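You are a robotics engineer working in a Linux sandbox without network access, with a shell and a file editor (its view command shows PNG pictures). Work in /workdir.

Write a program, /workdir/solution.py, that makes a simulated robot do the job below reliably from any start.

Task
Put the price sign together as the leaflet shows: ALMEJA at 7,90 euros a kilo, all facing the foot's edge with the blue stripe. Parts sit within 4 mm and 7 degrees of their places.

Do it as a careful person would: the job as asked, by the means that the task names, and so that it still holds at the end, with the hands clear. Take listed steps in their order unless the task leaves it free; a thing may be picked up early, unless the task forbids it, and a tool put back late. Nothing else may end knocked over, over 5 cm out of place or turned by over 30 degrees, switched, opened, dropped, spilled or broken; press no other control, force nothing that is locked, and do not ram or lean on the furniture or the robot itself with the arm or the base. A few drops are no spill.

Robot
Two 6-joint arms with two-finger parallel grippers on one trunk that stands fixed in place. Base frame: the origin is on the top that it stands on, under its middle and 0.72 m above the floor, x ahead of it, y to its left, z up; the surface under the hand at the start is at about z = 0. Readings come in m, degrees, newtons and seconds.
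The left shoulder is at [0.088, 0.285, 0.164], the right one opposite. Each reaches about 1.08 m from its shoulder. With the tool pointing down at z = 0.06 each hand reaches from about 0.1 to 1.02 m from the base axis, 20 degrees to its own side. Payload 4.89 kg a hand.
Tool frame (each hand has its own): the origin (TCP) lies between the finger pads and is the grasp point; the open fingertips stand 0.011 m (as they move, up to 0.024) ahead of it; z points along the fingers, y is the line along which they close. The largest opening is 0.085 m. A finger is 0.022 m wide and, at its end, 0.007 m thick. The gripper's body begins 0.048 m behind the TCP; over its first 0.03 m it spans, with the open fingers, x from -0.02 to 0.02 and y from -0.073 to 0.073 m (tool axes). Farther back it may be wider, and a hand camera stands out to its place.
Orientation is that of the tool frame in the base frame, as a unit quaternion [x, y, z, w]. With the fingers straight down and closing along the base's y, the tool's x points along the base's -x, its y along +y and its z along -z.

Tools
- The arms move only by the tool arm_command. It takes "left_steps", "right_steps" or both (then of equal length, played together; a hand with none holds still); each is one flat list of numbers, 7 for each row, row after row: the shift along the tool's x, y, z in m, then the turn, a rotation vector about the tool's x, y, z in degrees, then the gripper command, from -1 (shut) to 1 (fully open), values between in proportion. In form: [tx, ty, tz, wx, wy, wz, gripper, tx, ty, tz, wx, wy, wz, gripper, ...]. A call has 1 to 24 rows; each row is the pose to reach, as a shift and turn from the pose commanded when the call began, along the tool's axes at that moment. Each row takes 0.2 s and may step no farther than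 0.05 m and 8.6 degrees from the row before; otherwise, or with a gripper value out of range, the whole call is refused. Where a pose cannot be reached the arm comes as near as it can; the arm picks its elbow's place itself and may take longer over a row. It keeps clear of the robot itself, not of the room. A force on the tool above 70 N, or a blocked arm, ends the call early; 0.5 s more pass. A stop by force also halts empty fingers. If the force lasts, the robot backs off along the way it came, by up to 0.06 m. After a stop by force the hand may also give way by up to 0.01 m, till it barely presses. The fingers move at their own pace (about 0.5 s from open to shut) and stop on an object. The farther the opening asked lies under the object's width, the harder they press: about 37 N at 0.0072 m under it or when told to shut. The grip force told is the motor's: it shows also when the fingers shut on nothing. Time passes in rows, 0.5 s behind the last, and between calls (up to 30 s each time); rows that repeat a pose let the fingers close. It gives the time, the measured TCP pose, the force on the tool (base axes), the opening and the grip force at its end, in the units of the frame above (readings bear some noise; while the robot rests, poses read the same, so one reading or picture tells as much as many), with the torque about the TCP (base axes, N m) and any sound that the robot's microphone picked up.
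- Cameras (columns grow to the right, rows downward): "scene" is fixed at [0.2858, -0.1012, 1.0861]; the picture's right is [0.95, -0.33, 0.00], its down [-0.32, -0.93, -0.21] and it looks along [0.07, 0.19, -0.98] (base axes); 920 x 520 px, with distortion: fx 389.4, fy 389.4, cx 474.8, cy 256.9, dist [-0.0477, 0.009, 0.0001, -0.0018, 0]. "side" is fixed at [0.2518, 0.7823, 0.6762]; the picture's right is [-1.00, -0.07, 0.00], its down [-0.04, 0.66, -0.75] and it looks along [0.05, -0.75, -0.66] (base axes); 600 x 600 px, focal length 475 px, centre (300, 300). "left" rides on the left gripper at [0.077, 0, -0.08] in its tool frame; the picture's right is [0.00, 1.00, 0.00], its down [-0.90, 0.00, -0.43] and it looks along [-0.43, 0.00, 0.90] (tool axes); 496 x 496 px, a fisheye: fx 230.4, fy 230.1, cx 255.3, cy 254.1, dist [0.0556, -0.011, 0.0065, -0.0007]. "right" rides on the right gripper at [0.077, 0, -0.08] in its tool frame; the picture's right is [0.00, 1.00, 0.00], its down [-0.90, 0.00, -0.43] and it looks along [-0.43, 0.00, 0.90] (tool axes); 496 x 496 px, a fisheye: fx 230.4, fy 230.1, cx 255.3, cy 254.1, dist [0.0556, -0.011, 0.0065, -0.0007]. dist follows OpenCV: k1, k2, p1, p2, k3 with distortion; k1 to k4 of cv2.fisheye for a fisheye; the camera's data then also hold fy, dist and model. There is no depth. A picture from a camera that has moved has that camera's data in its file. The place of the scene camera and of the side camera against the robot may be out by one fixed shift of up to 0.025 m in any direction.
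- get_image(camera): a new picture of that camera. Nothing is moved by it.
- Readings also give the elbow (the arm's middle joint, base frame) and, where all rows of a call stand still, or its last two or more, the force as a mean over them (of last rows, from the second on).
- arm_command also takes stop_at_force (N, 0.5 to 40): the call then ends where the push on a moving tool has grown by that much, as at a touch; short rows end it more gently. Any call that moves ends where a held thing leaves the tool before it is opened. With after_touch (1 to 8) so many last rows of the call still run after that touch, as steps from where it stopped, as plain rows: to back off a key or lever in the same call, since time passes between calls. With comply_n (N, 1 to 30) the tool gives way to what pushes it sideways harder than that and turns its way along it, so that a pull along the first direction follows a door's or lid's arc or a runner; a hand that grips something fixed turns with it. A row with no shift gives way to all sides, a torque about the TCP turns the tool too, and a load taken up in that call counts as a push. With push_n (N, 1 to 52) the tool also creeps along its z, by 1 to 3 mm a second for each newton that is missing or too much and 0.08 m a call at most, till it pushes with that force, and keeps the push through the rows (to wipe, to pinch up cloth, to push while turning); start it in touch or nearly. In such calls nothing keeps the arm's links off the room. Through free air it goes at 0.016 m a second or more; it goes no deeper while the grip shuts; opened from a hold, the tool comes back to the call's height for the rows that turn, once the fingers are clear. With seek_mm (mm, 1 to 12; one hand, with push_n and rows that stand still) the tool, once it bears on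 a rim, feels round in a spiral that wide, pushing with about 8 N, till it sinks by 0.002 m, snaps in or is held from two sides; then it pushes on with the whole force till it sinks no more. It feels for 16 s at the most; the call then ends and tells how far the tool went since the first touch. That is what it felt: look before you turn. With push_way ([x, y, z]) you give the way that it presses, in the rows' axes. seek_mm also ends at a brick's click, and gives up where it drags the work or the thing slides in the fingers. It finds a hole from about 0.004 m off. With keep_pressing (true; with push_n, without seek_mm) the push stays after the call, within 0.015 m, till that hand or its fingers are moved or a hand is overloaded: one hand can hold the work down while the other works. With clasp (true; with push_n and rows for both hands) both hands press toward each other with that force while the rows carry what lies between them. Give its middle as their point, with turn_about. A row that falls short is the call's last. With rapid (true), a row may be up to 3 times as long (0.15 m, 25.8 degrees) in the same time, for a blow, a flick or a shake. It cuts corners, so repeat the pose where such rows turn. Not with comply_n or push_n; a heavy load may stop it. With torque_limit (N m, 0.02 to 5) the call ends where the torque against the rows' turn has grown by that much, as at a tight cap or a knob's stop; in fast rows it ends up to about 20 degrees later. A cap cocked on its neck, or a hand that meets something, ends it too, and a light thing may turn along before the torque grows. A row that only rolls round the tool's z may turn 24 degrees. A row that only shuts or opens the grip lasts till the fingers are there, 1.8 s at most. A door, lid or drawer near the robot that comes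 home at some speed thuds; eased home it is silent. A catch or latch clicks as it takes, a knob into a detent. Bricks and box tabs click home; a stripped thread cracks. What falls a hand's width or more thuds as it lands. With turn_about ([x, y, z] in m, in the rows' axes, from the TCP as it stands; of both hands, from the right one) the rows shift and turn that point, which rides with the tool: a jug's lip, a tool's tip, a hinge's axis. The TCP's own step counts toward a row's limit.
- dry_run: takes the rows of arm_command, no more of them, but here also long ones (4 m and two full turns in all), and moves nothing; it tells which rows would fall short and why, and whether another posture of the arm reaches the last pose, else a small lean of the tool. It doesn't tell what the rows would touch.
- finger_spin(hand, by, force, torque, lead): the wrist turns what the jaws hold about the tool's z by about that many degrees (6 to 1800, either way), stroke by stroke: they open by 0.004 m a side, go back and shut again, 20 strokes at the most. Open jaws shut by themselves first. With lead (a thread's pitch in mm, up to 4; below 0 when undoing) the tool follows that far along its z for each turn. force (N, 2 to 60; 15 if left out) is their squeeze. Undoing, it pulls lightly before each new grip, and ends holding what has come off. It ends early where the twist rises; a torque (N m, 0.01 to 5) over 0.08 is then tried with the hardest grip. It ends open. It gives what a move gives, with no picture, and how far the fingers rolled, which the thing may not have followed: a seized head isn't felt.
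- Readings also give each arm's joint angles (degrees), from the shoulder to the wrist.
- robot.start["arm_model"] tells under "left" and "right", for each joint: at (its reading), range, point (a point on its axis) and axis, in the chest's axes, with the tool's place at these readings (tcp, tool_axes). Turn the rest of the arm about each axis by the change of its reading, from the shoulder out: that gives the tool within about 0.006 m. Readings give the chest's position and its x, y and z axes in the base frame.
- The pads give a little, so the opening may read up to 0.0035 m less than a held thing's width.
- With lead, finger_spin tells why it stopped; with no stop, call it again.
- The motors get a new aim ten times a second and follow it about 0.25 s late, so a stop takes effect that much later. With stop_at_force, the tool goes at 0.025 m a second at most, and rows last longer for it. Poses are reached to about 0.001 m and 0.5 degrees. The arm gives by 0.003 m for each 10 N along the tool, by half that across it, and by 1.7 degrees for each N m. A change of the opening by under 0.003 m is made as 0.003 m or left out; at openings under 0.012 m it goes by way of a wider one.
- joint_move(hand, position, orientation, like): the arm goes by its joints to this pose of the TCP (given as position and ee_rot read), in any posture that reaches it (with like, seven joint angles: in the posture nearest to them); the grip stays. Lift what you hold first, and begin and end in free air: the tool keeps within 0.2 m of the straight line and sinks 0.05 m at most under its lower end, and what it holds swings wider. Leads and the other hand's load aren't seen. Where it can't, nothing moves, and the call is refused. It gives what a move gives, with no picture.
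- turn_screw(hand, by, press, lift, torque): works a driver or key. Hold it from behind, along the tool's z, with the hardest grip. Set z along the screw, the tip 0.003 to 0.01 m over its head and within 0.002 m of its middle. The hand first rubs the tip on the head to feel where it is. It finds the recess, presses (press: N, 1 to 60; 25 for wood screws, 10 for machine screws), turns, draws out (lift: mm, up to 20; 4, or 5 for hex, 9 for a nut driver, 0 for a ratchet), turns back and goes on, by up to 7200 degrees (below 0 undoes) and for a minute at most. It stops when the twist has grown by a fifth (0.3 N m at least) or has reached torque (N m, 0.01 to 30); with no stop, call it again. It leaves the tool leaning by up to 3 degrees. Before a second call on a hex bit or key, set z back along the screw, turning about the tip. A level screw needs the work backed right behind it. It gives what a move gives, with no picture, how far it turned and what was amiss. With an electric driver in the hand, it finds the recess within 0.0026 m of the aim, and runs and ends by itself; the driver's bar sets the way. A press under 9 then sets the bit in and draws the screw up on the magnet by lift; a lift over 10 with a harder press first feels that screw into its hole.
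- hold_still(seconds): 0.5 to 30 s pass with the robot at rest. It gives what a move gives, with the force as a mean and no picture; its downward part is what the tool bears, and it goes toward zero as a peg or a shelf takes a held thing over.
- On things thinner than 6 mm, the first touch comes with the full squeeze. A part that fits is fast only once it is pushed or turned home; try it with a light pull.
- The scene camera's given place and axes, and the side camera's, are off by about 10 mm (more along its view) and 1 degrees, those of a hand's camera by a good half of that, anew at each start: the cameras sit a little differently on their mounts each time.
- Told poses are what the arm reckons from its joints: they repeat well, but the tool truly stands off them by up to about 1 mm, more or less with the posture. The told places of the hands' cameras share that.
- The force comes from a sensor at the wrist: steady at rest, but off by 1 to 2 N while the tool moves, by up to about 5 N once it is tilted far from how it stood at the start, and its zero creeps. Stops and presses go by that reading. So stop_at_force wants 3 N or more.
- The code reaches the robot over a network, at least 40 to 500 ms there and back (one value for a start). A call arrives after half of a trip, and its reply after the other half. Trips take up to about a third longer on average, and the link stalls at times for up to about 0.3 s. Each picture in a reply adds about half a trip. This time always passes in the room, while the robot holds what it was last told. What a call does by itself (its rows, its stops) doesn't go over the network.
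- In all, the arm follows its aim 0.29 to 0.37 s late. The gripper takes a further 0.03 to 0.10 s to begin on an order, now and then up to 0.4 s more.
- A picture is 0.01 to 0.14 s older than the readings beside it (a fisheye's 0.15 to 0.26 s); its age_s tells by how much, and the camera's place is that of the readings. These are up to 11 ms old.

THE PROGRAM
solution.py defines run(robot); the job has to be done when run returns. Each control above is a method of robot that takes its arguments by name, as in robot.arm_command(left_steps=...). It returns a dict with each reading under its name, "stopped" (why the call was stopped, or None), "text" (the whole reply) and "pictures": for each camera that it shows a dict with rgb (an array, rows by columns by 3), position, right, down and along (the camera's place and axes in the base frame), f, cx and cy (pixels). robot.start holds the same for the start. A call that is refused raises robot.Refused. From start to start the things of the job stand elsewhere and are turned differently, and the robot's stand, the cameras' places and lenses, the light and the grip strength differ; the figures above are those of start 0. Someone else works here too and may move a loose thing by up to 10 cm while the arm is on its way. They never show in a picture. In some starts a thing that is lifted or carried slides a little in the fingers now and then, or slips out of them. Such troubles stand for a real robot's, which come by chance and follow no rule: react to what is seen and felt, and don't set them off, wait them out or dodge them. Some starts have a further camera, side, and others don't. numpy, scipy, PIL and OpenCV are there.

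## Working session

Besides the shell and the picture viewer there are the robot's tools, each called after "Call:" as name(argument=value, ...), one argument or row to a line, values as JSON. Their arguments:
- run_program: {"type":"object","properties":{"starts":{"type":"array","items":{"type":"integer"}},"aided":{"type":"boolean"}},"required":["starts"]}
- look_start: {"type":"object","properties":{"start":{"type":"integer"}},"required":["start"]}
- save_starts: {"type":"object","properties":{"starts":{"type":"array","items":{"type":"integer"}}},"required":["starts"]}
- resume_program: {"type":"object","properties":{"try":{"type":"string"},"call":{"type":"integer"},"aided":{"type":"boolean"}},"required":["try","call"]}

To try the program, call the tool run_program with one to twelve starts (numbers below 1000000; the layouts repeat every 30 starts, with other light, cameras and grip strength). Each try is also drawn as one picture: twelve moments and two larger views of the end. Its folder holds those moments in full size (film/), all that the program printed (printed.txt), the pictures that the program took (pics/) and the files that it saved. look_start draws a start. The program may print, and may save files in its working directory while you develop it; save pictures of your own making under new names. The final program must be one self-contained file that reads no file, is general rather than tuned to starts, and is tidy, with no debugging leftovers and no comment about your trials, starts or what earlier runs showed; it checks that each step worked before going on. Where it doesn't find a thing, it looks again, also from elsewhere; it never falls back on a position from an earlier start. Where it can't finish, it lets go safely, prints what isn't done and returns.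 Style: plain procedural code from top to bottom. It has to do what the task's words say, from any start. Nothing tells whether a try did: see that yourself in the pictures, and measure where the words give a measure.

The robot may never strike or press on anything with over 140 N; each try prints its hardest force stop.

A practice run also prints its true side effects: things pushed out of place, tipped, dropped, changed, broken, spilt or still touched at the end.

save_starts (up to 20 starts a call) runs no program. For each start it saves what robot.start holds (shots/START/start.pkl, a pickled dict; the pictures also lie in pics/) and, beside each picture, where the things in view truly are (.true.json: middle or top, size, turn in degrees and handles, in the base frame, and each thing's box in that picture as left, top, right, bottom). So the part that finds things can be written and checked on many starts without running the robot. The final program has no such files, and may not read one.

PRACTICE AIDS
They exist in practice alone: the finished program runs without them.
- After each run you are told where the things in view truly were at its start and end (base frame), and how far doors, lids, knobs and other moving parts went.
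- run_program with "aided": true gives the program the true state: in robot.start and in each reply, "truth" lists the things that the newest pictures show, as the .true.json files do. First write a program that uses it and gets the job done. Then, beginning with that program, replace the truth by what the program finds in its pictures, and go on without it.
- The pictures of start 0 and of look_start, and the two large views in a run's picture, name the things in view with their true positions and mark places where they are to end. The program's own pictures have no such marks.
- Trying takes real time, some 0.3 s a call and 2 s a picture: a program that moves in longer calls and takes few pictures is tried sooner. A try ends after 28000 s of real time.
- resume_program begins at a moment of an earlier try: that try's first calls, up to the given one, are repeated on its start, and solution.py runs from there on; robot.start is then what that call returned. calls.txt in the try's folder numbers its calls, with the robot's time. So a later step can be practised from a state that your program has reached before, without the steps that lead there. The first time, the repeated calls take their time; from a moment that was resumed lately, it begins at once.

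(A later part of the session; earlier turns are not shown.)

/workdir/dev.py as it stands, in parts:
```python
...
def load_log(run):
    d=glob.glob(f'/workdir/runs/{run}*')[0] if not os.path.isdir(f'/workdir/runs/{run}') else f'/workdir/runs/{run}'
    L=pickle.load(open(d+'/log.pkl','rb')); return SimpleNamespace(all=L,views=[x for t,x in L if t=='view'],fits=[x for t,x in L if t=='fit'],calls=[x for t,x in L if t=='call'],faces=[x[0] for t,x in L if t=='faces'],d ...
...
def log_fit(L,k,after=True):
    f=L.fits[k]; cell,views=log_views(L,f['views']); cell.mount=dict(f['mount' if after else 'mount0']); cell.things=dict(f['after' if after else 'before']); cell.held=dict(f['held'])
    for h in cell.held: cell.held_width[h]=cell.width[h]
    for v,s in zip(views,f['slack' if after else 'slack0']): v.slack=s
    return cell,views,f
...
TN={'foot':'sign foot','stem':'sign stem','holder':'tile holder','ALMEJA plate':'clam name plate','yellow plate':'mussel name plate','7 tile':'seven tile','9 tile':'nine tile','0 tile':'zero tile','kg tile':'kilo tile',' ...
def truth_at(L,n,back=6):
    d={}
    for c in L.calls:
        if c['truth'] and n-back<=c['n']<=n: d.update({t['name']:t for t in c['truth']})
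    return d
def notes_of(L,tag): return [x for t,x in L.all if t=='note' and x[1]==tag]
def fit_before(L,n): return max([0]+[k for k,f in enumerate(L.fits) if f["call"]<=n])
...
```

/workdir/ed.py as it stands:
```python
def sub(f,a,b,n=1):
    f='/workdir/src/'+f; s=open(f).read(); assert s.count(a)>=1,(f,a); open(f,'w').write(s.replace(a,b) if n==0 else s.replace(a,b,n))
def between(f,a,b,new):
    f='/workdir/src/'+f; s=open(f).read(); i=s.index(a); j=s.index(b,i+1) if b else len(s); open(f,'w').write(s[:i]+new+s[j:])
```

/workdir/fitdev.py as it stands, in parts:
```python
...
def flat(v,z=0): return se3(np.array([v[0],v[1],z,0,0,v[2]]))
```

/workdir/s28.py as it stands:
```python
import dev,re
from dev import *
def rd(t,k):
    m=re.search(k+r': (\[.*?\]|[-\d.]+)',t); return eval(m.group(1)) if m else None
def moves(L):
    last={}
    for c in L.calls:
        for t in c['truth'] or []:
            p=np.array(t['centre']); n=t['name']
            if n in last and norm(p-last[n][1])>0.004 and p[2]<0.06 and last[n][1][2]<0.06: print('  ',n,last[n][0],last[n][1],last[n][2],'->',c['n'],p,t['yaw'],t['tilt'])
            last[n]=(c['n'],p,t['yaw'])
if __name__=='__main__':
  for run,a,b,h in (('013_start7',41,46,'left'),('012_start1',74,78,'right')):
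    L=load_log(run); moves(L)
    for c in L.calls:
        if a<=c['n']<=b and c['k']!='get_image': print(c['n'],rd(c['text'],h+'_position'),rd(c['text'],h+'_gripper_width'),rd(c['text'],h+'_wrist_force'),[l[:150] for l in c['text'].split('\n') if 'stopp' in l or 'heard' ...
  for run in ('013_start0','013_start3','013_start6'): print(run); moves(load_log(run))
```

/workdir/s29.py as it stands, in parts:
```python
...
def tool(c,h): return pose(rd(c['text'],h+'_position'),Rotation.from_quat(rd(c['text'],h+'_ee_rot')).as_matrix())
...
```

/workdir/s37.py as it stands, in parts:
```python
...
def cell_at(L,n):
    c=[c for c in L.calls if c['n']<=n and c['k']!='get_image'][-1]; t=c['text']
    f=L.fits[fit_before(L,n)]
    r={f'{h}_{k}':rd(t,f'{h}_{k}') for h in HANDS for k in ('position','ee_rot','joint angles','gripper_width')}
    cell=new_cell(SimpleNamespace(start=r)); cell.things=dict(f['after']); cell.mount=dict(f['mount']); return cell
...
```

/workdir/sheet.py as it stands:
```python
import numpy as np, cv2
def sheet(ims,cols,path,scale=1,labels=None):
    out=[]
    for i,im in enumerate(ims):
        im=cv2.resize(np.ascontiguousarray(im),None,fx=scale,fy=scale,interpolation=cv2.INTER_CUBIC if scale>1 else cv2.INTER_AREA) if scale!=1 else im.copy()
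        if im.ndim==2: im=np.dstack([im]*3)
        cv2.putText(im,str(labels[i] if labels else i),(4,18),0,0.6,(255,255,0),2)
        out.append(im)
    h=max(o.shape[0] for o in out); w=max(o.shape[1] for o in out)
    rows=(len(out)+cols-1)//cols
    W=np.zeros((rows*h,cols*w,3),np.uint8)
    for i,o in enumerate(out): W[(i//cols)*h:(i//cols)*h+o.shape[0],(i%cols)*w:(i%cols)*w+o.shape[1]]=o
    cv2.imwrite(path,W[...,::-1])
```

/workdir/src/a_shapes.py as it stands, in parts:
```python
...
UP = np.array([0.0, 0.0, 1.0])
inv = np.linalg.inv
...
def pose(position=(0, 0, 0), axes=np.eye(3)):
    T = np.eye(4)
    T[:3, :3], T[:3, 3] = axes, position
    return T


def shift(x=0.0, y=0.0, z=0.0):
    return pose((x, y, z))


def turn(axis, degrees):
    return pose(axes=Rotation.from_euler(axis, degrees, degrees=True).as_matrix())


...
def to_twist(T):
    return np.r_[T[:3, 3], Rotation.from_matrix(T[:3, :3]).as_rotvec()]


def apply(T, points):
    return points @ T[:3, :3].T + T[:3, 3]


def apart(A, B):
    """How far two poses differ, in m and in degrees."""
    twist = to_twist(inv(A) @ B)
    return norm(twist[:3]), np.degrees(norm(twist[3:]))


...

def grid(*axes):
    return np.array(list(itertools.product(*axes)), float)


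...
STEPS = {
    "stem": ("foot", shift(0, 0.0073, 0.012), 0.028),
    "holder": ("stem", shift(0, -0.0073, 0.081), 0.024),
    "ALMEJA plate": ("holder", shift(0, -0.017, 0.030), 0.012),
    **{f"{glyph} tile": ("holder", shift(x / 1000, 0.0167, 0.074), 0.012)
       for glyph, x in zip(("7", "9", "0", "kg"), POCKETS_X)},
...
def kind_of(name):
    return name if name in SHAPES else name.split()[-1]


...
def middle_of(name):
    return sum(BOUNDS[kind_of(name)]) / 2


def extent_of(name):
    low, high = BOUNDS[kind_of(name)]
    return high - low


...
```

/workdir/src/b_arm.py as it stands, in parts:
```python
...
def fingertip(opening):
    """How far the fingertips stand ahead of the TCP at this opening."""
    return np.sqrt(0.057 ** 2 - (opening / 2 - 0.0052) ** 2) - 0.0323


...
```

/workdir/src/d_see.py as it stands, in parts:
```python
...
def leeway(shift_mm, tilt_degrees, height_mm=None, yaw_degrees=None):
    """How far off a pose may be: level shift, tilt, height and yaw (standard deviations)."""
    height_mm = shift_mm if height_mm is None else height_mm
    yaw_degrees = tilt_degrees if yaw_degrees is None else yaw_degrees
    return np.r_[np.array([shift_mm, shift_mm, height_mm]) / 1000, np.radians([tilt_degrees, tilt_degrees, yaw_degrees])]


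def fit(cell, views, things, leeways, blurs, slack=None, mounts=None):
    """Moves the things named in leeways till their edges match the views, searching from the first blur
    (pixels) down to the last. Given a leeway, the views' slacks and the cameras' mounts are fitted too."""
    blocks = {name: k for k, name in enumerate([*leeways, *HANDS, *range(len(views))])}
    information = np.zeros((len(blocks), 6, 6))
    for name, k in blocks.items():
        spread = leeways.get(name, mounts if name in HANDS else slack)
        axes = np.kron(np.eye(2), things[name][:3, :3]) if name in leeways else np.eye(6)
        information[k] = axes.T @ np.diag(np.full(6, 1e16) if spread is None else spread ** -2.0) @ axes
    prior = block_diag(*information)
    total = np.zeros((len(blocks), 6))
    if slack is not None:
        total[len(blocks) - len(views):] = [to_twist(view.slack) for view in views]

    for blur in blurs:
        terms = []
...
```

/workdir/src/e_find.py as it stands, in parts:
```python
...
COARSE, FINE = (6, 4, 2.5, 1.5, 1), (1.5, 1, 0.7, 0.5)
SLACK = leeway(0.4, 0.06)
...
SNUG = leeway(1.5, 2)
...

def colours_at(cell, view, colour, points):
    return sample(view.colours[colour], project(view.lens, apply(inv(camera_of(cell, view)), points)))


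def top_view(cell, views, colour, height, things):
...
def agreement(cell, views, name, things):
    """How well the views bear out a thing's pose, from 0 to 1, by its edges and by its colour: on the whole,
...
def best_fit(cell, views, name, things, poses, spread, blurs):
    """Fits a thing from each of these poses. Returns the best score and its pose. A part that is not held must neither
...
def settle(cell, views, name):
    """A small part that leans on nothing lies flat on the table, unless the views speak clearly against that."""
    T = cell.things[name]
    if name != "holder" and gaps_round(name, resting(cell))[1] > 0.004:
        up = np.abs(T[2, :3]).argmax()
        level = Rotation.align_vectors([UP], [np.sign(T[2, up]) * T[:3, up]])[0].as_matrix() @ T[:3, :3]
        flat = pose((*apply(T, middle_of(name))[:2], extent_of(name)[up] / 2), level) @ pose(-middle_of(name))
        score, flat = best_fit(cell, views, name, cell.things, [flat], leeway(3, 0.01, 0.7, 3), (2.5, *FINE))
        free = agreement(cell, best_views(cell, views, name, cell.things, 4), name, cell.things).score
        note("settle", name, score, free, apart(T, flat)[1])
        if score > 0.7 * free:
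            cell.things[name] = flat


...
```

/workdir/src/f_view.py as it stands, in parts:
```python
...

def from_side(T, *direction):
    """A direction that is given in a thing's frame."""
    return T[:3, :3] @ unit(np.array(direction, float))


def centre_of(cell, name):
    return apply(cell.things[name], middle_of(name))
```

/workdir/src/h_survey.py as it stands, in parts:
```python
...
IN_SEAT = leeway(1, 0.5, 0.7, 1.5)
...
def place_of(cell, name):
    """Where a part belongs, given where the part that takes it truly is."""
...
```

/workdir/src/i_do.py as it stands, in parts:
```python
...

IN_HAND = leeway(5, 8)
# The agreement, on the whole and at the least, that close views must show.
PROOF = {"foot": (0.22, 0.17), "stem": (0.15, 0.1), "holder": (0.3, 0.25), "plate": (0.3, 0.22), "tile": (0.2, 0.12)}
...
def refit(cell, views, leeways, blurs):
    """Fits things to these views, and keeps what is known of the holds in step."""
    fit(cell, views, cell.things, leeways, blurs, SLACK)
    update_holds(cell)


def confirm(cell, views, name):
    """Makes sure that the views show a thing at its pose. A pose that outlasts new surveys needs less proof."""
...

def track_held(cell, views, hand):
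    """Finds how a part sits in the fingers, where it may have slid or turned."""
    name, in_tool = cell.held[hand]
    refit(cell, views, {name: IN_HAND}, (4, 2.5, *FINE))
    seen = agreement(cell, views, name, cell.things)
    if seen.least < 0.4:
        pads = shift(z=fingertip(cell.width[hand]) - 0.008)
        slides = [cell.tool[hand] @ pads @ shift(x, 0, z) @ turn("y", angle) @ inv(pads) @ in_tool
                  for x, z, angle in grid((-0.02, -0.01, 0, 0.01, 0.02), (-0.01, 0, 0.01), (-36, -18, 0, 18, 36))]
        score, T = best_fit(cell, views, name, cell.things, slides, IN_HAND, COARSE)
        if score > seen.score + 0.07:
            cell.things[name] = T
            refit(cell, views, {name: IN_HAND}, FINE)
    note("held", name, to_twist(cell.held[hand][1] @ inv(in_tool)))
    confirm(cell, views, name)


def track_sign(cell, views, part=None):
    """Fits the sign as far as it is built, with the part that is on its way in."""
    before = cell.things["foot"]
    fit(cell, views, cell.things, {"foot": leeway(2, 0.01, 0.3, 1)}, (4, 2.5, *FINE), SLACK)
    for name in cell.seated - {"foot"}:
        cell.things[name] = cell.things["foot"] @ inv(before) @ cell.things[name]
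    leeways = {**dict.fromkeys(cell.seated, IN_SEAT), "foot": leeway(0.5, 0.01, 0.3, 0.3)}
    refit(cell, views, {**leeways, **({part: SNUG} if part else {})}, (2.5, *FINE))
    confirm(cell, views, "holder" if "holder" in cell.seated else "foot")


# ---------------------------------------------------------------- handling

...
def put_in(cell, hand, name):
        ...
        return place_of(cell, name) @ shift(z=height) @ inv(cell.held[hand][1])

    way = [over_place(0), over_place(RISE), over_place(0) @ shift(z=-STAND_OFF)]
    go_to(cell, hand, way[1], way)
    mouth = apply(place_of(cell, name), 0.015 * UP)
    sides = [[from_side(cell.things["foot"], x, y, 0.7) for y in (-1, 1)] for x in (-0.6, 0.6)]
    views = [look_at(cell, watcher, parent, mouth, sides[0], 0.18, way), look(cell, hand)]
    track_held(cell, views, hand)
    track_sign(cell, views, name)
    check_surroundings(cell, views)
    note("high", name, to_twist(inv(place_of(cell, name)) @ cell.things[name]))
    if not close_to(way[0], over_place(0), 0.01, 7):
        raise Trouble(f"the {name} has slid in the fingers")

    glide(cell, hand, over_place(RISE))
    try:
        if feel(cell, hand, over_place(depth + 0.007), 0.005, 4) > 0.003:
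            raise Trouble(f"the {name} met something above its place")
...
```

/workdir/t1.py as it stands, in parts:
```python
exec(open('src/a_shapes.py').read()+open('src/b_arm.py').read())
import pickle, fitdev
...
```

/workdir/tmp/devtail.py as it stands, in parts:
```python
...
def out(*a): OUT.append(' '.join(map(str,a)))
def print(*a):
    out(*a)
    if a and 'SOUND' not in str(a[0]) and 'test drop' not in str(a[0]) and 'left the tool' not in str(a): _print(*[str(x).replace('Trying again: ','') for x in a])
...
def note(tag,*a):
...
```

Call:
run_program(
  starts=[22,26,27,28,29,1],
  aided=true,
)

```text
start 22: the program ran to its end; ended at 804 s after 299 calls; force stops 0; side effects: none; picture: runs/018_start22/film.png
truly, at the start (base frame, m): sign foot middle [0.284, -0.007, 0.02], turned 58.0 degrees; sign stem middle [0.255, -0.139, 0.006], turned -90.0 degrees; tile holder middle [0.156, -0.163, 0.031], turned 65.0 degrees; clam name plate middle [0.37, -0.316, 0.033], turned -102.0 degrees; seven tile middle [0.315, 0.178, 0.044], turned -90.0 degrees; nine tile middle [0.4, 0.178, 0.044], turned -90.0 degrees; zero tile middle [0.229, 0.251, 0.044], turned -90.0 degrees; kilo tile middle [0.314, 0.252, 0.044], turned -90.0 degrees; leaflet middle [0.554, 0.131, 0.133], turned -92.0 degrees; two tile middle [0.399, 0.252, 0.044], turned -90.0 degrees; tile block middle [0.315, 0.215, 0.011], turned -90.0 degrees; four tile middle [0.23, 0.177, 0.044], turned -90.0 degrees; mussel name plate middle [0.287, -0.299, 0.033], turned -102.0 degrees; plate block middle [0.277, -0.297, 0.02], turned -102.0 degrees
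truly, at the end (base frame, m): sign foot middle [0.284, -0.007, 0.02], turned 58.0 degrees; sign stem middle [0.278, -0.003, 0.065], turned 59.0 degrees; tile holder middle [0.284, -0.007, 0.136], turned 60.0 degrees; clam name plate middle [0.298, -0.016, 0.146], turned 60.0 degrees; seven tile middle [0.235, -0.056, 0.199], turned 60.0 degrees; nine tile middle [0.258, -0.018, 0.199], turned 60.0 degrees; zero tile middle [0.281, 0.021, 0.199], turned 59.0 degrees; kilo tile middle [0.303, 0.06, 0.199], turned 61.0 degrees; two tile middle [0.4, 0.252, 0.044], turned -90.0 degrees; mussel name plate middle [0.286, -0.299, 0.033], turned -102.0 degrees; leaflet middle [0.554, 0.131, 0.133], turned -92.0 degrees; plate block middle [0.276, -0.297, 0.02], turned -102.0 degrees; tile block middle [0.316, 0.215, 0.011], turned -90.0 degrees
the 7 tile slipped out of the left hand.
The sign is put together.
cpu 123 pics 87 calls 299

start 26: the program ran to its end; ended at 746 s after 260 calls; force stops 0; side effects: none; picture: runs/018_start26/film.png
truly, at the start (base frame, m): sign foot middle [0.214, 0.08, 0.02], turned 173.0 degrees; sign stem middle [0.376, -0.049, 0.006], turned -75.0 degrees; tile holder middle [0.547, -0.282, 0.043], turned 84.0 degrees; clam name plate middle [0.484, -0.263, 0.033], turned -86.0 degrees; seven tile middle [0.367, 0.216, 0.044], turned -89.0 degrees; nine tile middle [0.452, 0.217, 0.044], turned -89.0 degrees; zero tile middle [0.281, 0.289, 0.044], turned -89.0 degrees; kilo tile middle [0.366, 0.29, 0.044], turned -89.0 degrees; leaflet middle [0.61, 0.109, 0.133], turned -94.0 degrees; two tile middle [0.451, 0.291, 0.044], turned -89.0 degrees; mussel name plate middle [0.399, -0.269, 0.033], turned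 -86.0 degrees; plate block middle [0.389, -0.27, 0.02], turned -86.0 degrees; tile block middle [0.366, 0.253, 0.011], turned -89.0 degrees; four tile middle [0.282, 0.215, 0.044], turned -89.0 degrees
truly, at the end (base frame, m): sign foot middle [0.214, 0.08, 0.02], turned 173.0 degrees; sign stem middle [0.213, 0.073, 0.065], turned -7.0 degrees; tile holder middle [0.214, 0.08, 0.136], turned 173.0 degrees; clam name plate middle [0.216, 0.097, 0.146], turned 173.0 degrees; seven tile middle [0.278, 0.055, 0.199], turned 173.0 degrees; nine tile middle [0.234, 0.06, 0.199], turned 173.0 degrees; zero tile middle [0.189, 0.066, 0.199], turned 173.0 degrees; kilo tile middle [0.145, 0.071, 0.199], turned 173.0 degrees; two tile middle [0.451, 0.291, 0.044], turned -89.0 degrees; mussel name plate middle [0.399, -0.269, 0.033], turned -86.0 degrees; plate block middle [0.389, -0.27, 0.02], turned -86.0 degrees; tile block middle [0.366, 0.253, 0.011], turned -89.0 degrees; four tile middle [0.281, 0.215, 0.044], turned -89.0 degrees; leaflet middle [0.61, 0.109, 0.133], turned -94.0 degrees
The sign is put together.
cpu 102 pics 76 calls 260

start 27: the program ran to its end; ended at 674 s after 260 calls; force stops 0; side effects: none; picture: runs/018_start27/film.png
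truly, at the start (base frame, m): sign foot middle [0.244, -0.044, 0.02], turned 171.0 degrees; sign stem middle [0.301, -0.181, 0.006], turned -82.0 degrees; tile holder middle [0.251, -0.298, 0.053], turned -79.0 degrees; clam name plate middle [0.414, -0.346, 0.033], turned -76.0 degrees; seven tile middle [0.351, 0.123, 0.044], turned -88.0 degrees; nine tile middle [0.436, 0.126, 0.044], turned -88.0 degrees; zero tile middle [0.263, 0.194, 0.044], turned -88.0 degrees; kilo tile middle [0.348, 0.197, 0.044], turned -88.0 degrees; two tile middle [0.433, 0.2, 0.044], turned -88.0 degrees; leaflet middle [0.628, -0.012, 0.133], turned -89.0 degrees; tile block middle [0.35, 0.16, 0.011], turned -88.0 degrees; four tile middle [0.266, 0.12, 0.044], turned -88.0 degrees; mussel name plate middle [0.332, -0.367, 0.033], turned -76.0 degrees; plate block middle [0.322, -0.369, 0.02], turned -76.0 degrees
truly, at the end (base frame, m): sign foot middle [0.244, -0.044, 0.02], turned 171.0 degrees; sign stem middle [0.243, -0.051, 0.065], turned 172.0 degrees; tile holder middle [0.244, -0.044, 0.136], turned 173.0 degrees; clam name plate middle [0.247, -0.027, 0.146], turned 173.0 degrees; seven tile middle [0.309, -0.07, 0.199], turned 173.0 degrees; nine tile middle [0.265, -0.064, 0.199], turned 173.0 degrees; zero tile middle [0.219, -0.058, 0.199], turned 173.0 degrees; kilo tile middle [0.176, -0.052, 0.199], turned 173.0 degrees; mussel name plate middle [0.333, -0.367, 0.033], turned -76.0 degrees; plate block middle [0.324, -0.369, 0.02], turned -76.0 degrees; two tile middle [0.433, 0.2, 0.044], turned -88.0 degrees
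the stem has slid in the fingers.
The sign is put together.
cpu 104 pics 77 calls 260

start 28: the program ran to its end; ended at 830 s after 289 calls; force stops 0; side effects: none; picture: runs/018_start28/film.png
truly, at the start (base frame, m): sign foot middle [0.433, -0.016, 0.02], turned -89.0 degrees; sign stem middle [0.208, -0.02, 0.006], turned -105.0 degrees; tile holder middle [0.187, -0.212, 0.043], turned 95.0 degrees; clam name plate middle [0.425, -0.237, 0.033], turned -77.0 degrees; seven tile middle [0.215, 0.085, 0.044], turned -102.0 degrees; nine tile middle [0.298, 0.067, 0.044], turned -102.0 degrees; zero tile middle [0.147, 0.175, 0.044], turned -102.0 degrees; kilo tile middle [0.23, 0.157, 0.044], turned -102.0 degrees; leaflet middle [0.622, 0.123, 0.133], turned -89.0 degrees; mussel name plate middle [0.342, -0.255, 0.033], turned -77.0 degrees; two tile middle [0.313, 0.139, 0.044], turned -102.0 degrees; plate block middle [0.332, -0.257, 0.02], turned -77.0 degrees; tile block middle [0.222, 0.121, 0.011], turned -102.0 degrees
truly, at the end (base frame, m): sign foot middle [0.415, 0.078, 0.02], turned -92.0 degrees; sign stem middle [0.423, 0.077, 0.065], turned -92.0 degrees; tile holder middle [0.416, 0.078, 0.136], turned -91.0 degrees; clam name plate middle [0.399, 0.077, 0.146], turned -91.0 degrees; seven tile middle [0.434, 0.145, 0.199], turned -91.0 degrees; nine tile middle [0.433, 0.099, 0.199], turned -91.0 degrees; zero tile middle [0.432, 0.054, 0.199], turned -91.0 degrees; kilo tile middle [0.432, 0.01, 0.199], turned -91.0 degrees; mussel name plate middle [0.342, -0.255, 0.033], turned -77.0 degrees; plate block middle [0.332, -0.257, 0.02], turned -77.0 degrees; leaflet middle [0.622, 0.123, 0.133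], turned -89.0 degrees
the foot is not where it should be.
The sign is put together.
cpu 140 pics 88 calls 289

start 29: the program ran to its end; ended at 834 s after 291 calls; force stops 0; side effects: none; picture: runs/018_start29/film.png
truly, at the start (base frame, m): sign foot middle [0.258, 0.048, 0.02], turned -175.0 degrees; sign stem middle [0.355, -0.074, 0.006], turned -80.0 degrees; tile holder middle [0.266, -0.225, 0.045], turned -16.0 degrees; clam name plate middle [0.539, -0.265, 0.033], turned -90.0 degrees; seven tile middle [0.26, 0.192, 0.044], turned -72.0 degrees; nine tile middle [0.341, 0.217, 0.044], turned -72.0 degrees; zero tile middle [0.156, 0.237, 0.044], turned -72.0 degrees; kilo tile middle [0.237, 0.262, 0.044], turned -72.0 degrees; leaflet middle [0.587, 0.156, 0.133], turned -81.0 degrees; mussel name plate middle [0.454, -0.265, 0.033], turned -90.0 degrees; plate block middle [0.444, -0.265, 0.02], turned -90.0 degrees; two tile middle [0.318, 0.288, 0.044], turned -72.0 degrees
truly, at the end (base frame, m): sign foot middle [0.258, 0.048, 0.02], turned -175.0 degrees; sign stem middle [0.259, 0.04, 0.065], turned 5.0 degrees; tile holder middle [0.258, 0.047, 0.136], turned -174.0 degrees; clam name plate middle [0.257, 0.064, 0.146], turned -174.0 degrees; seven tile middle [0.327, 0.037, 0.199], turned -173.0 degrees; nine tile middle [0.283, 0.033, 0.199], turned -174.0 degrees; zero tile middle [0.237, 0.028, 0.199], turned -173.0 degrees; kilo tile middle [0.193, 0.023, 0.199], turned -174.0 degrees; mussel name plate middle [0.454, -0.265, 0.033], turned -90.0 degrees; two tile middle [0.32, 0.288, 0.044], turned -73.0 degrees; plate block middle [0.444, -0.265, 0.02], turned -90.0 degrees; leaflet middle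 [0.587, 0.156, 0.133], turned -81.0 degrees
the holder slipped out of the right hand.
The sign is put together.
cpu 124 pics 86 calls 291

start 1: the program ran to its end; ended at 865 s after 327 calls; force stops 0; side effects: none; picture: runs/018_start1/film.png
truly, at the start (base frame, m): sign foot middle [0.256, -0.053, 0.02], turned -178.0 degrees; sign stem middle [0.182, -0.15, 0.006], turned -87.0 degrees; tile holder middle [0.227, -0.22, 0.043], turned 112.0 degrees; clam name plate middle [0.378, -0.396, 0.033], turned -105.0 degrees; seven tile middle [0.244, 0.101, 0.044], turned -75.0 degrees; nine tile middle [0.326, 0.123, 0.044], turned -75.0 degrees; zero tile middle [0.143, 0.15, 0.044], turned -75.0 degrees; kilo tile middle [0.225, 0.173, 0.044], turned -75.0 degrees; leaflet middle [0.613, -0.149, 0.133], turned -93.0 degrees; two tile middle [0.307, 0.195, 0.044], turned -75.0 degrees; mussel name plate middle [0.296, -0.373, 0.033], turned -105.0 degrees
truly, at the end (base frame, m): sign foot middle [0.256, -0.053, 0.02], turned -178.0 degrees; sign stem middle [0.257, -0.06, 0.065], turned 3.0 degrees; tile holder middle [0.256, -0.053, 0.136], turned -177.0 degrees; clam name plate middle [0.255, -0.036, 0.146], turned -177.0 degrees; seven tile middle [0.325, -0.066, 0.199], turned -177.0 degrees; nine tile middle [0.279, -0.069, 0.199], turned -177.0 degrees; zero tile middle [0.234, -0.072, 0.199], turned -177.0 degrees; kilo tile middle [0.19, -0.074, 0.199], turned -177.0 degrees; mussel name plate middle [0.296, -0.373, 0.033], turned -105.0 degrees; leaflet middle [0.613, -0.149, 0.133], turned -93.0 degrees; plate block middle [0.286, -0.37, 0.02], turned -105.0 degrees; two tile middle [0.306, 0.195, 0.044],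 turned -75.0 degrees
the 0 tile did not go in.
The sign is put together.
cpu 127 pics 89 calls 327
```

```bash
cd /workdir && export OMP_NUM_THREADS=1 && cat > s48.py <<'E'
# end errors by the last truth in the logs: against the foot / against the parent
from dev import *
def tp(t,n): return pose(t['centre'])@turn('z',t['yaw'])@pose(-middle_of(n))
def errors(tr):
    P={n:tp(tr[TN[n]],n) for n in ['foot',*STEPS] if TN[n] in tr}; P['foot'][2,3]=0
    if 'stem' in P and P['stem'][:3,0]@P['foot'][:3,0]<0: P['stem']=P['stem']@turn('z',180)
    I={'foot':P['foot']}; out=[]
    for n,(p,pl,_) in STEPS.items():
        I[n]=I[p]@pl; m=pose(middle_of(n))
        if n in P and p in P:
            a=apart(I[n]@m,P[n]@m); b=apart(P[p]@pl@m,P[n]@m); out.append((n,a[0]*1000,a[1],b[0]*1000,b[1],tr[TN[n]].get('tilt',0)))
    return out
if __name__=='__main__':
  for pat in sys.argv[1:]:
    for run in sorted(glob.glob(f'runs/{pat}*')):
        try: L=load_log(run[5:])
        except Exception: continue
        print(run[5:],' '.join(f'{n[:2]} {a:.1f}/{b:.0f}|{c:.1f}/{d:.0f}' for n,a,b,c,d,t in errors(truth_at(L,len(L.calls),len(L.calls)))))
E
python s48.py 016_start15 017 018; grep -n "0 tile\| aim " runs/018_start1/notes.txt | sed -n '/plan 0 tile/,$p' | cut -c1-200 | head -40; cat runs/018_start1/printed.txt
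```

```text
016_start15 st 0.7/0|0.7/0 ho 0.0/0|0.7/0 AL 0.8/0|0.8/0 7  1.0/0|1.0/0 9  1.2/0|1.2/0 0  0.8/0|0.8/0 kg 0.8/1|0.8/1
017_start18 st 0.6/0|0.6/0 ho 1.0/1|0.9/1 AL 0.8/1|0.7/0 7  1.9/1|0.7/0 9  1.7/0|0.6/1 0  1.0/0|0.7/1 kg 0.6/0|1.3/1
017_start21 st 0.6/0|0.6/0 ho 1.0/0|1.1/0 AL 0.8/0|1.1/0 7  0.6/0|0.9/0 9  0.6/0|1.0/0 0  1.3/0|0.7/0 kg 1.3/0|0.8/0
017_start23 st 0.9/0|0.9/0 ho 1.0/0|0.7/0 AL 0.5/0|0.5/0 7  1.5/0|1.4/0 9  1.7/0|1.4/0 0  1.2/0|0.6/0 kg 0.7/0|1.0/0
017_start24 st 0.8/1|0.8/1 ho 0.0/2|0.8/1 AL 0.3/1|0.3/1 7  2.2/1|0.6/1 9  1.1/2|0.8/0 0  0.9/2|1.6/0 kg 1.5/1|1.2/1
017_start26 st 211.6/68|211.6/68 ho 500.6/89|288.5/21 AL 462.7/101|85.0/170 7  240.4/98|588.0/173 9  309.9/98|528.9/173 0  286.7/98|605.3/173 kg 347.4/98|535.2/173
018_start1 st 0.9/1|0.9/1 ho 0.0/1|0.8/0 AL 0.4/1|0.1/0 7  1.7/1|0.9/0 9  0.5/1|0.8/0 0  1.6/1|1.3/0 kg 2.2/1|1.1/0
018_start22 st 0.6/1|0.6/1 ho 0.0/2|0.6/1 AL 0.4/2|0.9/0 7  1.2/2|1.4/0 9  0.9/2|0.6/0 0  0.9/1|0.6/1 kg 2.8/3|0.6/1
018_start26 st 0.6/0|0.6/0 ho 0.0/0|0.6/0 AL 0.1/0|0.1/0 7  1.1/0|1.1/0 9  0.9/0|0.9/0 0  0.8/0|0.8/0 kg 0.8/0|0.8/0
018_start27 st 0.6/1|0.6/1 ho 0.0/2|0.6/1 AL 0.4/2|0.9/0 7  1.5/2|1.3/0 9  1.5/2|1.1/0 0  1.2/2|0.8/0 kg 2.5/2|1.2/0
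018_start28 st 1.1/0|1.1/0 ho 1.0/1|0.9/1 AL 1.9/1|1.3/0 7  0.5/1|0.6/0 9  1.2/1|1.3/0 0  1.5/1|1.3/0 kg 2.7/1|0.7/0
018_start29 st 1.0/0|1.0/0 ho 1.0/1|0.7/1 AL 1.1/1|0.8/0 7  0.6/2|0.7/1 9  1.3/1|1.0/0 0  1.5/2|0.6/1 kg 2.7/1|0.7/0
57:#228 plan 0 tile left w6 at[ 0  0 44] lean14 -> w6 at[ 0  0 44] lean15
58:#236 closed 0 tile 0.001065 0.0061 0.006 0 tile:0.46/0.46 ~tile block:0.74/0.72
59:#243 held 0 tile [-0.9, -0.1, 0.7, -0.8, 0.4, 0.9]
60:#243 high 0 tile [0.7, -0.6, 70.6, 0.5, 0.3, -2.0] 0 tile:0.52/0.47 holder:0.51/0.46 ~plate block:0.65/0.49 ~foot:0.69/0.69 ~holder:0.51/0.48 ~tile block:0.70/0.64
61:#249 held 0 tile [0.2, 0.1, 1.8, -0.5, -0.1, 1.2]
62:#249 low 0 tile [-0.6, 0.1, 16.1, 0.0, -0.1, -0.8] 0 tile:0.45/0.39 holder:0.54/0.47
63:#251 aim 0 0 0.008995
64:#252 aim 0 0 0.009099
65:#254 aim 0 1 0.009087
66:#255 aim 0 1 0.00919
67:#257 aim 0 -1 0.01129
68:#258 aim 0 -1 0.01128
69:#260 aim 1 0 0.009189
70:#261 aim 1 0 0.009093
71:#263 aim -1 0 0.00939
72:#264 aim -1 0 0.009285
73:#266 aim 1 1 0.009106
74:#267 aim 1 1 0.009094
75:#269 aim -1 -1 0.01119
76:#270 aim -1 -1 0.01119
77:#272 aim 1 -1 0.01138
78:#273 aim 1 -1 0.01139
79:#275 aim -1 1 0.009189
80:#276 aim -1 1 0.0091
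82:Trying again: the 0 tile did not go in.
83:#277 plan 0 tile left w6 at[ 0 -1 46] lean15 -> w6 at[ 0 -1 46] lean15
84:#282 held 0 tile [-0.3, -0.3, -1.3, 0.0, 0.9, -2.2]
85:#282 high 0 tile [-0.4, -0.3, 72.6, 0.7, 1.2, 1.0] 0 tile:0.50/0.47 holder:0.50/0.46 ~plate block:0.67/0.51 ~foot:0.70/0.70 ~holder:0.49/0.47 ~tile block:0.73/0.69
86:#288 held 0 tile [-0.0, 0.8, 1.4, 1.1, 0.5, -0.7]
87:#288 low 0 tile [-1.7, -0.3, 16.8, -1.6, 0.9, 2.0] 0 tile:0.46/0.44 holder:0.53/0.49
88:#290 aim 0 0 -0.000207
89:#294 done 0 tile [0.2, 0.4, -0.2, 0.5, -0.4, 0.7] holder:0.58/0.54 0 tile:0.48/0.40
96:#316 aim 0 0 -0.0006195
104:#326 final 0 tile [0.6, 0.9, -1.1, -0.3, 0.2, -0.3] 0 tile:0.62/0.55
the 0 tile did not go in.
The sign is put together.
cpu 127 pics 89 calls 327
```

```bash
cd /workdir && export OMP_NUM_THREADS=1 && cat > t2.py <<'E'
from s48 import *
from s37 import *
L=load_log('018_start1')
for n in (243,249,282,288,294):
    tr=truth_at(L,n,1); t=tr['zero tile']; H=tp(tr['tile holder'],'holder'); f=L.fits[fit_before(L,n)]['after']
    print(n,(apply(inv(H@STEPS['0 tile'][1]),np.array(t['centre']))*1000-[0,0,32.5]).round(1),t['yaw'],t['tilt'],tr['tile holder']['yaw'],'est err',((apply(f['0 tile'],middle_of('0 tile'))-t['centre'])*1000).round(1),((apply(f['holder'],middle_of('holder'))-tr['tile holder']['centre'])*1000).round(1))
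for c in L.calls[249:262]: print(c['n'],rd(c['text'],'left_position'),rd(c['text'],'left_wrist_force'),rd(c['text'],'left_ft_torque'))
for run in ('018_start22','018_start27','018_start29','017_start24'):
    L=load_log(run); o=[]
    for n,_,a in notes_of(L,'done')+notes_of(L,'low'):
        f=L.fits[fit_before(L,n)]['after']
        if a[0]!='stem': o.append((n,_[0]+a[0][:2],round(np.degrees(to_twist(inv(f['foot'])@f['holder'])[5]),1)))
    print(run,*[f'{b}:{c}' for a,b,c in sorted(o)])
E
python t2.py
```

```text
243 [-0.5  1.2 68.5] -177.0 1 -177.0 est err [-0.9 -0.   0.2] [ 0.2 -0.4 -1.8]
249 [-1.5  1.2 16.5] -174.0 1 -177.0 est err [-0.5 -0.6 -1.5] [ 0.2 -0.8 -0.8]
282 [-1.2  0.9 70.5] -174.0 1 -176.0 est err [-0.8 -0.6  0.4] [ 0.2 -0.4 -1.6]
288 [-1.2  0.9 17.5] -175.0 2 -176.0 est err [ 0.4 -0.9 -1.9] [ 0.3 -0.4 -1. ]
294 [-0.2  0.8 -0.5] -176.0 0 -176.0 est err [-0.1 -0.2 -0.6] [ 0.1 -0.3 -0.7]
250 [0.2286, -0.0731, 0.2531] [0.0, 0.8, 0.4] [-0.15, 0.04, -0.04]
251 [0.2286, -0.0734, 0.2451] [-0.4, 0.3, 1.3] [-0.1, 0.01, -0.02]
252 [0.2288, -0.0736, 0.2452] [-0.5, 0.6, 1.6] [-0.11, -0.03, -0.03]
253 [0.2289, -0.0739, 0.2534] [-0.4, 0.9, 0.3] [-0.15, -0.01, -0.04]
254 [0.2289, -0.0745, 0.2452] [-0.4, 0.9, 1.5] [-0.08, 0.03, -0.06]
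255 [0.2287, -0.0745, 0.2453] [-0.4, 1.0, 1.5] [-0.11, 0.04, -0.06]
256 [0.2295, -0.0713, 0.2528] [-0.3, 0.6, -0.1] [-0.12, -0.01, -0.03]
257 [0.2291, -0.0714, 0.2474] [-0.1, 0.8, 1.2] [-0.15, 0.03, -0.03]
258 [0.2288, -0.0713, 0.2474] [-0.3, 0.8, 1.3] [-0.16, 0.01, -0.04]
259 [0.2274, -0.0723, 0.2527] [-0.5, 0.9, 0.3] [-0.13, -0.03, -0.04]
260 [0.2274, -0.0732, 0.2453] [-0.5, 0.4, 1.1] [-0.13, -0.04, -0.07]
261 [0.2272, -0.0735, 0.2452] [-0.2, 0.3, 0.9] [-0.08, -0.03, -0.03]
262 [0.2309, -0.0723, 0.2528] [-0.4, 0.7, 0.3] [-0.14, -0.02, -0.07]
018_start22 lho:-0.0 dho:0.1 lAL:0.2 dAL:0.0 l7 :-0.1 d7 :-0.1 l9 :0.0 d9 :0.2 l0 :0.1 d0 :-0.1 lkg:0.0 dkg:1.6
018_start27 lho:-0.1 dho:0.1 lAL:-0.1 dAL:-0.4 l7 :-0.2 d7 :0.2 l9 :0.9 d9 :0.9 l0 :0.3 d0 :0.5 lkg:0.9 dkg:1.5
018_start29 lho:0.1 dho:-0.0 lAL:0.0 dAL:-0.2 l7 :0.3 d7 :0.0 l9 :0.2 d9 :1.3 l0 :1.2 d0 :1.4 lkg:1.8 dkg:1.3
017_start24 lho:-0.0 dho:0.1 lAL:0.1 dAL:0.3 l7 :0.4 d7 :0.6 l9 :0.2 d9 :-1.0 l0 :-0.8 d0 :-1.0 lkg:-1.2 dkg:-1.0
```

```bash
cd /workdir && export OMP_NUM_THREADS=1 && cat > t2.py <<'E'
from s37 import *
from collections import defaultdict
S=defaultdict(list)
for run in sorted(glob.glob('runs/01[3-9]_*')):
    try: L=load_log(run[5:])
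    except Exception: continue
    for n,_,a in notes_of(L,'held'):
        f=L.fits[fit_before(L,n)]; name=a[0]; hs=[h for h in f['held'] if f['held'][h][0]==name]
        if not hs: continue
        cell=cell_at(L,n); h=hs[0]; y=cell.tool[h][:3,1]; T=f['after'][name]; l=T[:3,:3].T@y; k=abs(l).argmax()
        est=np.degrees(np.arccos(abs(l[k])))
        t=truth_at(L,n,1).get(TN[name]); tv=np.nan
        if t and t['tilt']<20:   # upright: yaw of the pinch axis against the tool's
            if k<2: tv=(t['yaw']+90*k-np.degrees(np.arctan2(y[1],y[0]))+90)%180-90
        S[kind_of(name),round(cell.width[h]*1000/3)*3].append((est,tv))
for k in sorted(S):
    v=np.array(S[k]); tv=abs(v[~np.isnan(v[:,1]),1]); print(k,len(v),'est',np.percentile(v[:,0],[50,90,100]).round(1),'true',len(tv),np.percentile(tv,[50,90,100]).round(1) if len(tv) else '')
E
python t2.py
```

```text
('holder', 12) 46 est [0.3 0.6 1.3] true 32 [0.2 0.4 0.6]
('holder', 18) 8 est [0.3 0.4 0.5] true 0 
('holder', 33) 2 est [0.4 0.4 0.4] true 0 
('plate', 6) 51 est [ 1.1  3.1 10.3] true 51 [0.2 0.4 0.5]
('plate', 45) 2 est [4.6 6.9 7.4] true 0 
('plate', 48) 1 est [6.5 6.5 6.5] true 0 
('stem', 12) 17 est [0.5 2.2 4.2] true 13 [0.4 0.5 0.5]
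('stem', 24) 50 est [1.1 2.3 8.4] true 16 [0.9 1.7 5. ]
('tile', 6) 154 est [0.7 1.8 5.2] true 145 [0.3 0.5 0.6]
('tile', 42) 19 est [0.8 1.3 1.8] true 10 [0.5 1.2 1.3]
('tile', 63) 4 est [0.4 2.4 3.2] true 0 
('tile', 66) 2 est [0.5 0.7 0.8] true 0 
```

```bash
cd /workdir && export OMP_NUM_THREADS=1 && cat > t3.py <<'E'
from ed import *
sub('d_see.py','''    (pixels) down to the last. Given a leeway, the views' slacks and the cameras' mounts are fitted too."""
''','''    (pixels) down to the last. Given a leeway, the views' slacks and the cameras' mounts are fitted too.
    The leeway of a held part is in the axes of its tool."""
    holding = {name: cell.tool[hand][:3, :3] for hand, (name, _) in cell.held.items()}
''')
sub('d_see.py','''np.kron(np.eye(2), things[name][:3, :3]) if name''','''np.kron(np.eye(2), holding.get(name, np.eye(3)).T @ things[name][:3, :3]) if name''')
sub('a_shapes.py','''def grid(*axes):''','''def squared_to(T, direction, pivot):
    """A pose, turned about the pivot so that the nearest of its axes lies along this direction."""
    cosines = direction @ T[:3, :3]
    k = np.abs(cosines).argmax()
    turning = Rotation.align_vectors([direction], [np.sign(cosines[k]) * T[:3, k]])[0].as_matrix()
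    return pose(pivot, turning) @ pose(-pivot) @ T


def grid(*axes):''')
between('e_find.py','''        up = np.abs(T[2, :3]).argmax()''','''        score, flat = best_fit''','''        flat = squared_to(T, UP, centre_of(cell, name))
        flat[2, 3] += np.abs(flat[2, :3]) @ extent_of(name) / 2 - centre_of(cell, name)[2]
''')
sub('i_do.py','''IN_HAND = leeway(5, 8)
''','''THIN = 0.02         # a part thinner than this lies square between the pads, and can only slide and swivel there
''')
between('i_do.py','def track_held(','def track_sign(','''def in_fingers(cell, hand, shift_mm, degrees):
    """The leeway of a held part."""
    askew = 0.3 if cell.width[hand] < THIN else degrees
    return np.r_[[shift_mm / 1000] * 3, np.radians([askew, degrees, askew])]


def track_held(cell, views, hand):
    """Finds how a part sits in the fingers, where it may have slid or turned."""
    name, before = cell.held[hand]
    pads = cell.tool[hand] @ shift(z=fingertip(cell.width[hand]) - 0.008)
    if cell.width[hand] < THIN:
        cell.things[name] = squared_to(cell.things[name], pads[:3, 1], pads[:3, 3])
    expected, spread = cell.things[name], in_fingers(cell, hand, 5, 8)
    refit(cell, views, {name: spread}, (4, 2.5, *FINE))
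    seen = agreement(cell, views, name, cell.things)
    if seen.least < 0.4:
        slides = [pads @ shift(x, 0, z) @ turn("y", angle) @ inv(pads) @ expected
                  for x, z, angle in grid((-0.02, -0.01, 0, 0.01, 0.02), (-0.01, 0, 0.01), (-36, -18, 0, 18, 36))]
        score, T = best_fit(cell, views, name, cell.things, slides, spread, COARSE)
        if score > seen.score + 0.07:
            cell.things[name] = T
            refit(cell, views, {name: spread}, FINE)
    note("held", name, to_twist(cell.held[hand][1] @ inv(before)))
    confirm(cell, views, name)


''')
between('i_do.py','def track_sign(','# ---------------------------------------------------------------- handling','''def track_sign(cell, views, more_leeways=()):
    """Fits the sign as far as it is built, together with the part that is on its way in."""
    before = cell.things["foot"]
    fit(cell, views, cell.things, {"foot": leeway(2, 0.01, 0.3, 1)}, (4, 2.5, *FINE), SLACK)
    for name in cell.seated - {"foot"}:
        cell.things[name] = cell.things["foot"] @ inv(before) @ cell.things[name]
    leeways = {**dict.fromkeys(cell.seated, IN_SEAT), "foot": leeway(0.5, 0.01, 0.3, 0.3), **dict(more_leeways)}
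    refit(cell, views, leeways, (2.5, *FINE))
    confirm(cell, views, "holder" if "holder" in cell.seated else "foot")


''')
sub('i_do.py','''    track_held(cell, views, hand)
    track_sign(cell, views, name)
    check_surroundings''','''    track_held(cell, views, hand)
    track_sign(cell, views, {name: in_fingers(cell, hand, 1.5, 2)})
    check_surroundings''')
sub('i_do.py','''        track_sign(cell, views, name)
        note("low"''','''        track_sign(cell, views, {name: in_fingers(cell, hand, 1.5, 2)})
        note("low"''')
sub('i_do.py','''    track_sign(cell, views, name)
    confirm(cell, views, name)''','''    track_sign(cell, views, {name: SNUG})
    confirm(cell, views, name)''')
# centre_of / from_side are needed earlier
s=open('src/f_view.py').read(); i=s.index('def from_side('); tail=s[i:]; open('src/f_view.py','w').write(s[:i].rstrip()+'\n')
sub('e_find.py','def colours_at(',tail.rstrip()+'\n\n\ndef colours_at(')
E
python t3.py; sh build.sh; cat > t2.py <<'E'
from s37 import *
import dev
dev.note=lambda *a:None
L=load_log('018_start1')
for n in (243,249,282,288):
    ks=[k for k,f in enumerate(L.fits) if f['call']==n and '0 tile' in f['leeways']]
    cell,views,f=log_fit(L,ks[0],False); cell.seated|={'stem','holder','ALMEJA plate','7 tile','9 tile'}
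    track_held(cell,views,'left'); track_sign(cell,views,{'0 tile':in_fingers(cell,'left',1.5,2)})
    t=to_twist(inv(place_of(cell,'0 tile'))@cell.things['0 tile']); s=agreement(cell,views,'0 tile',cell.things); print(n,(t[:3]*1000).round(1),np.degrees(t[3:]).round(1),round(s.whole,2),round(s.least,2))
E
python t2.py
```

```text
243 [ 0.6 -0.5 70.6] [ 0.3  0.3 -1.4] 0.52 0.47
249 [-0.7  0.1 16. ] [-0.4  0.1  0.7] 0.43 0.4
282 [-0.1 -0.6 72.5] [0.1 1.  1.4] 0.49 0.47
288 [-1.7 -0.3 16.7] [-1.2  0.7  1.3] 0.44 0.42
```

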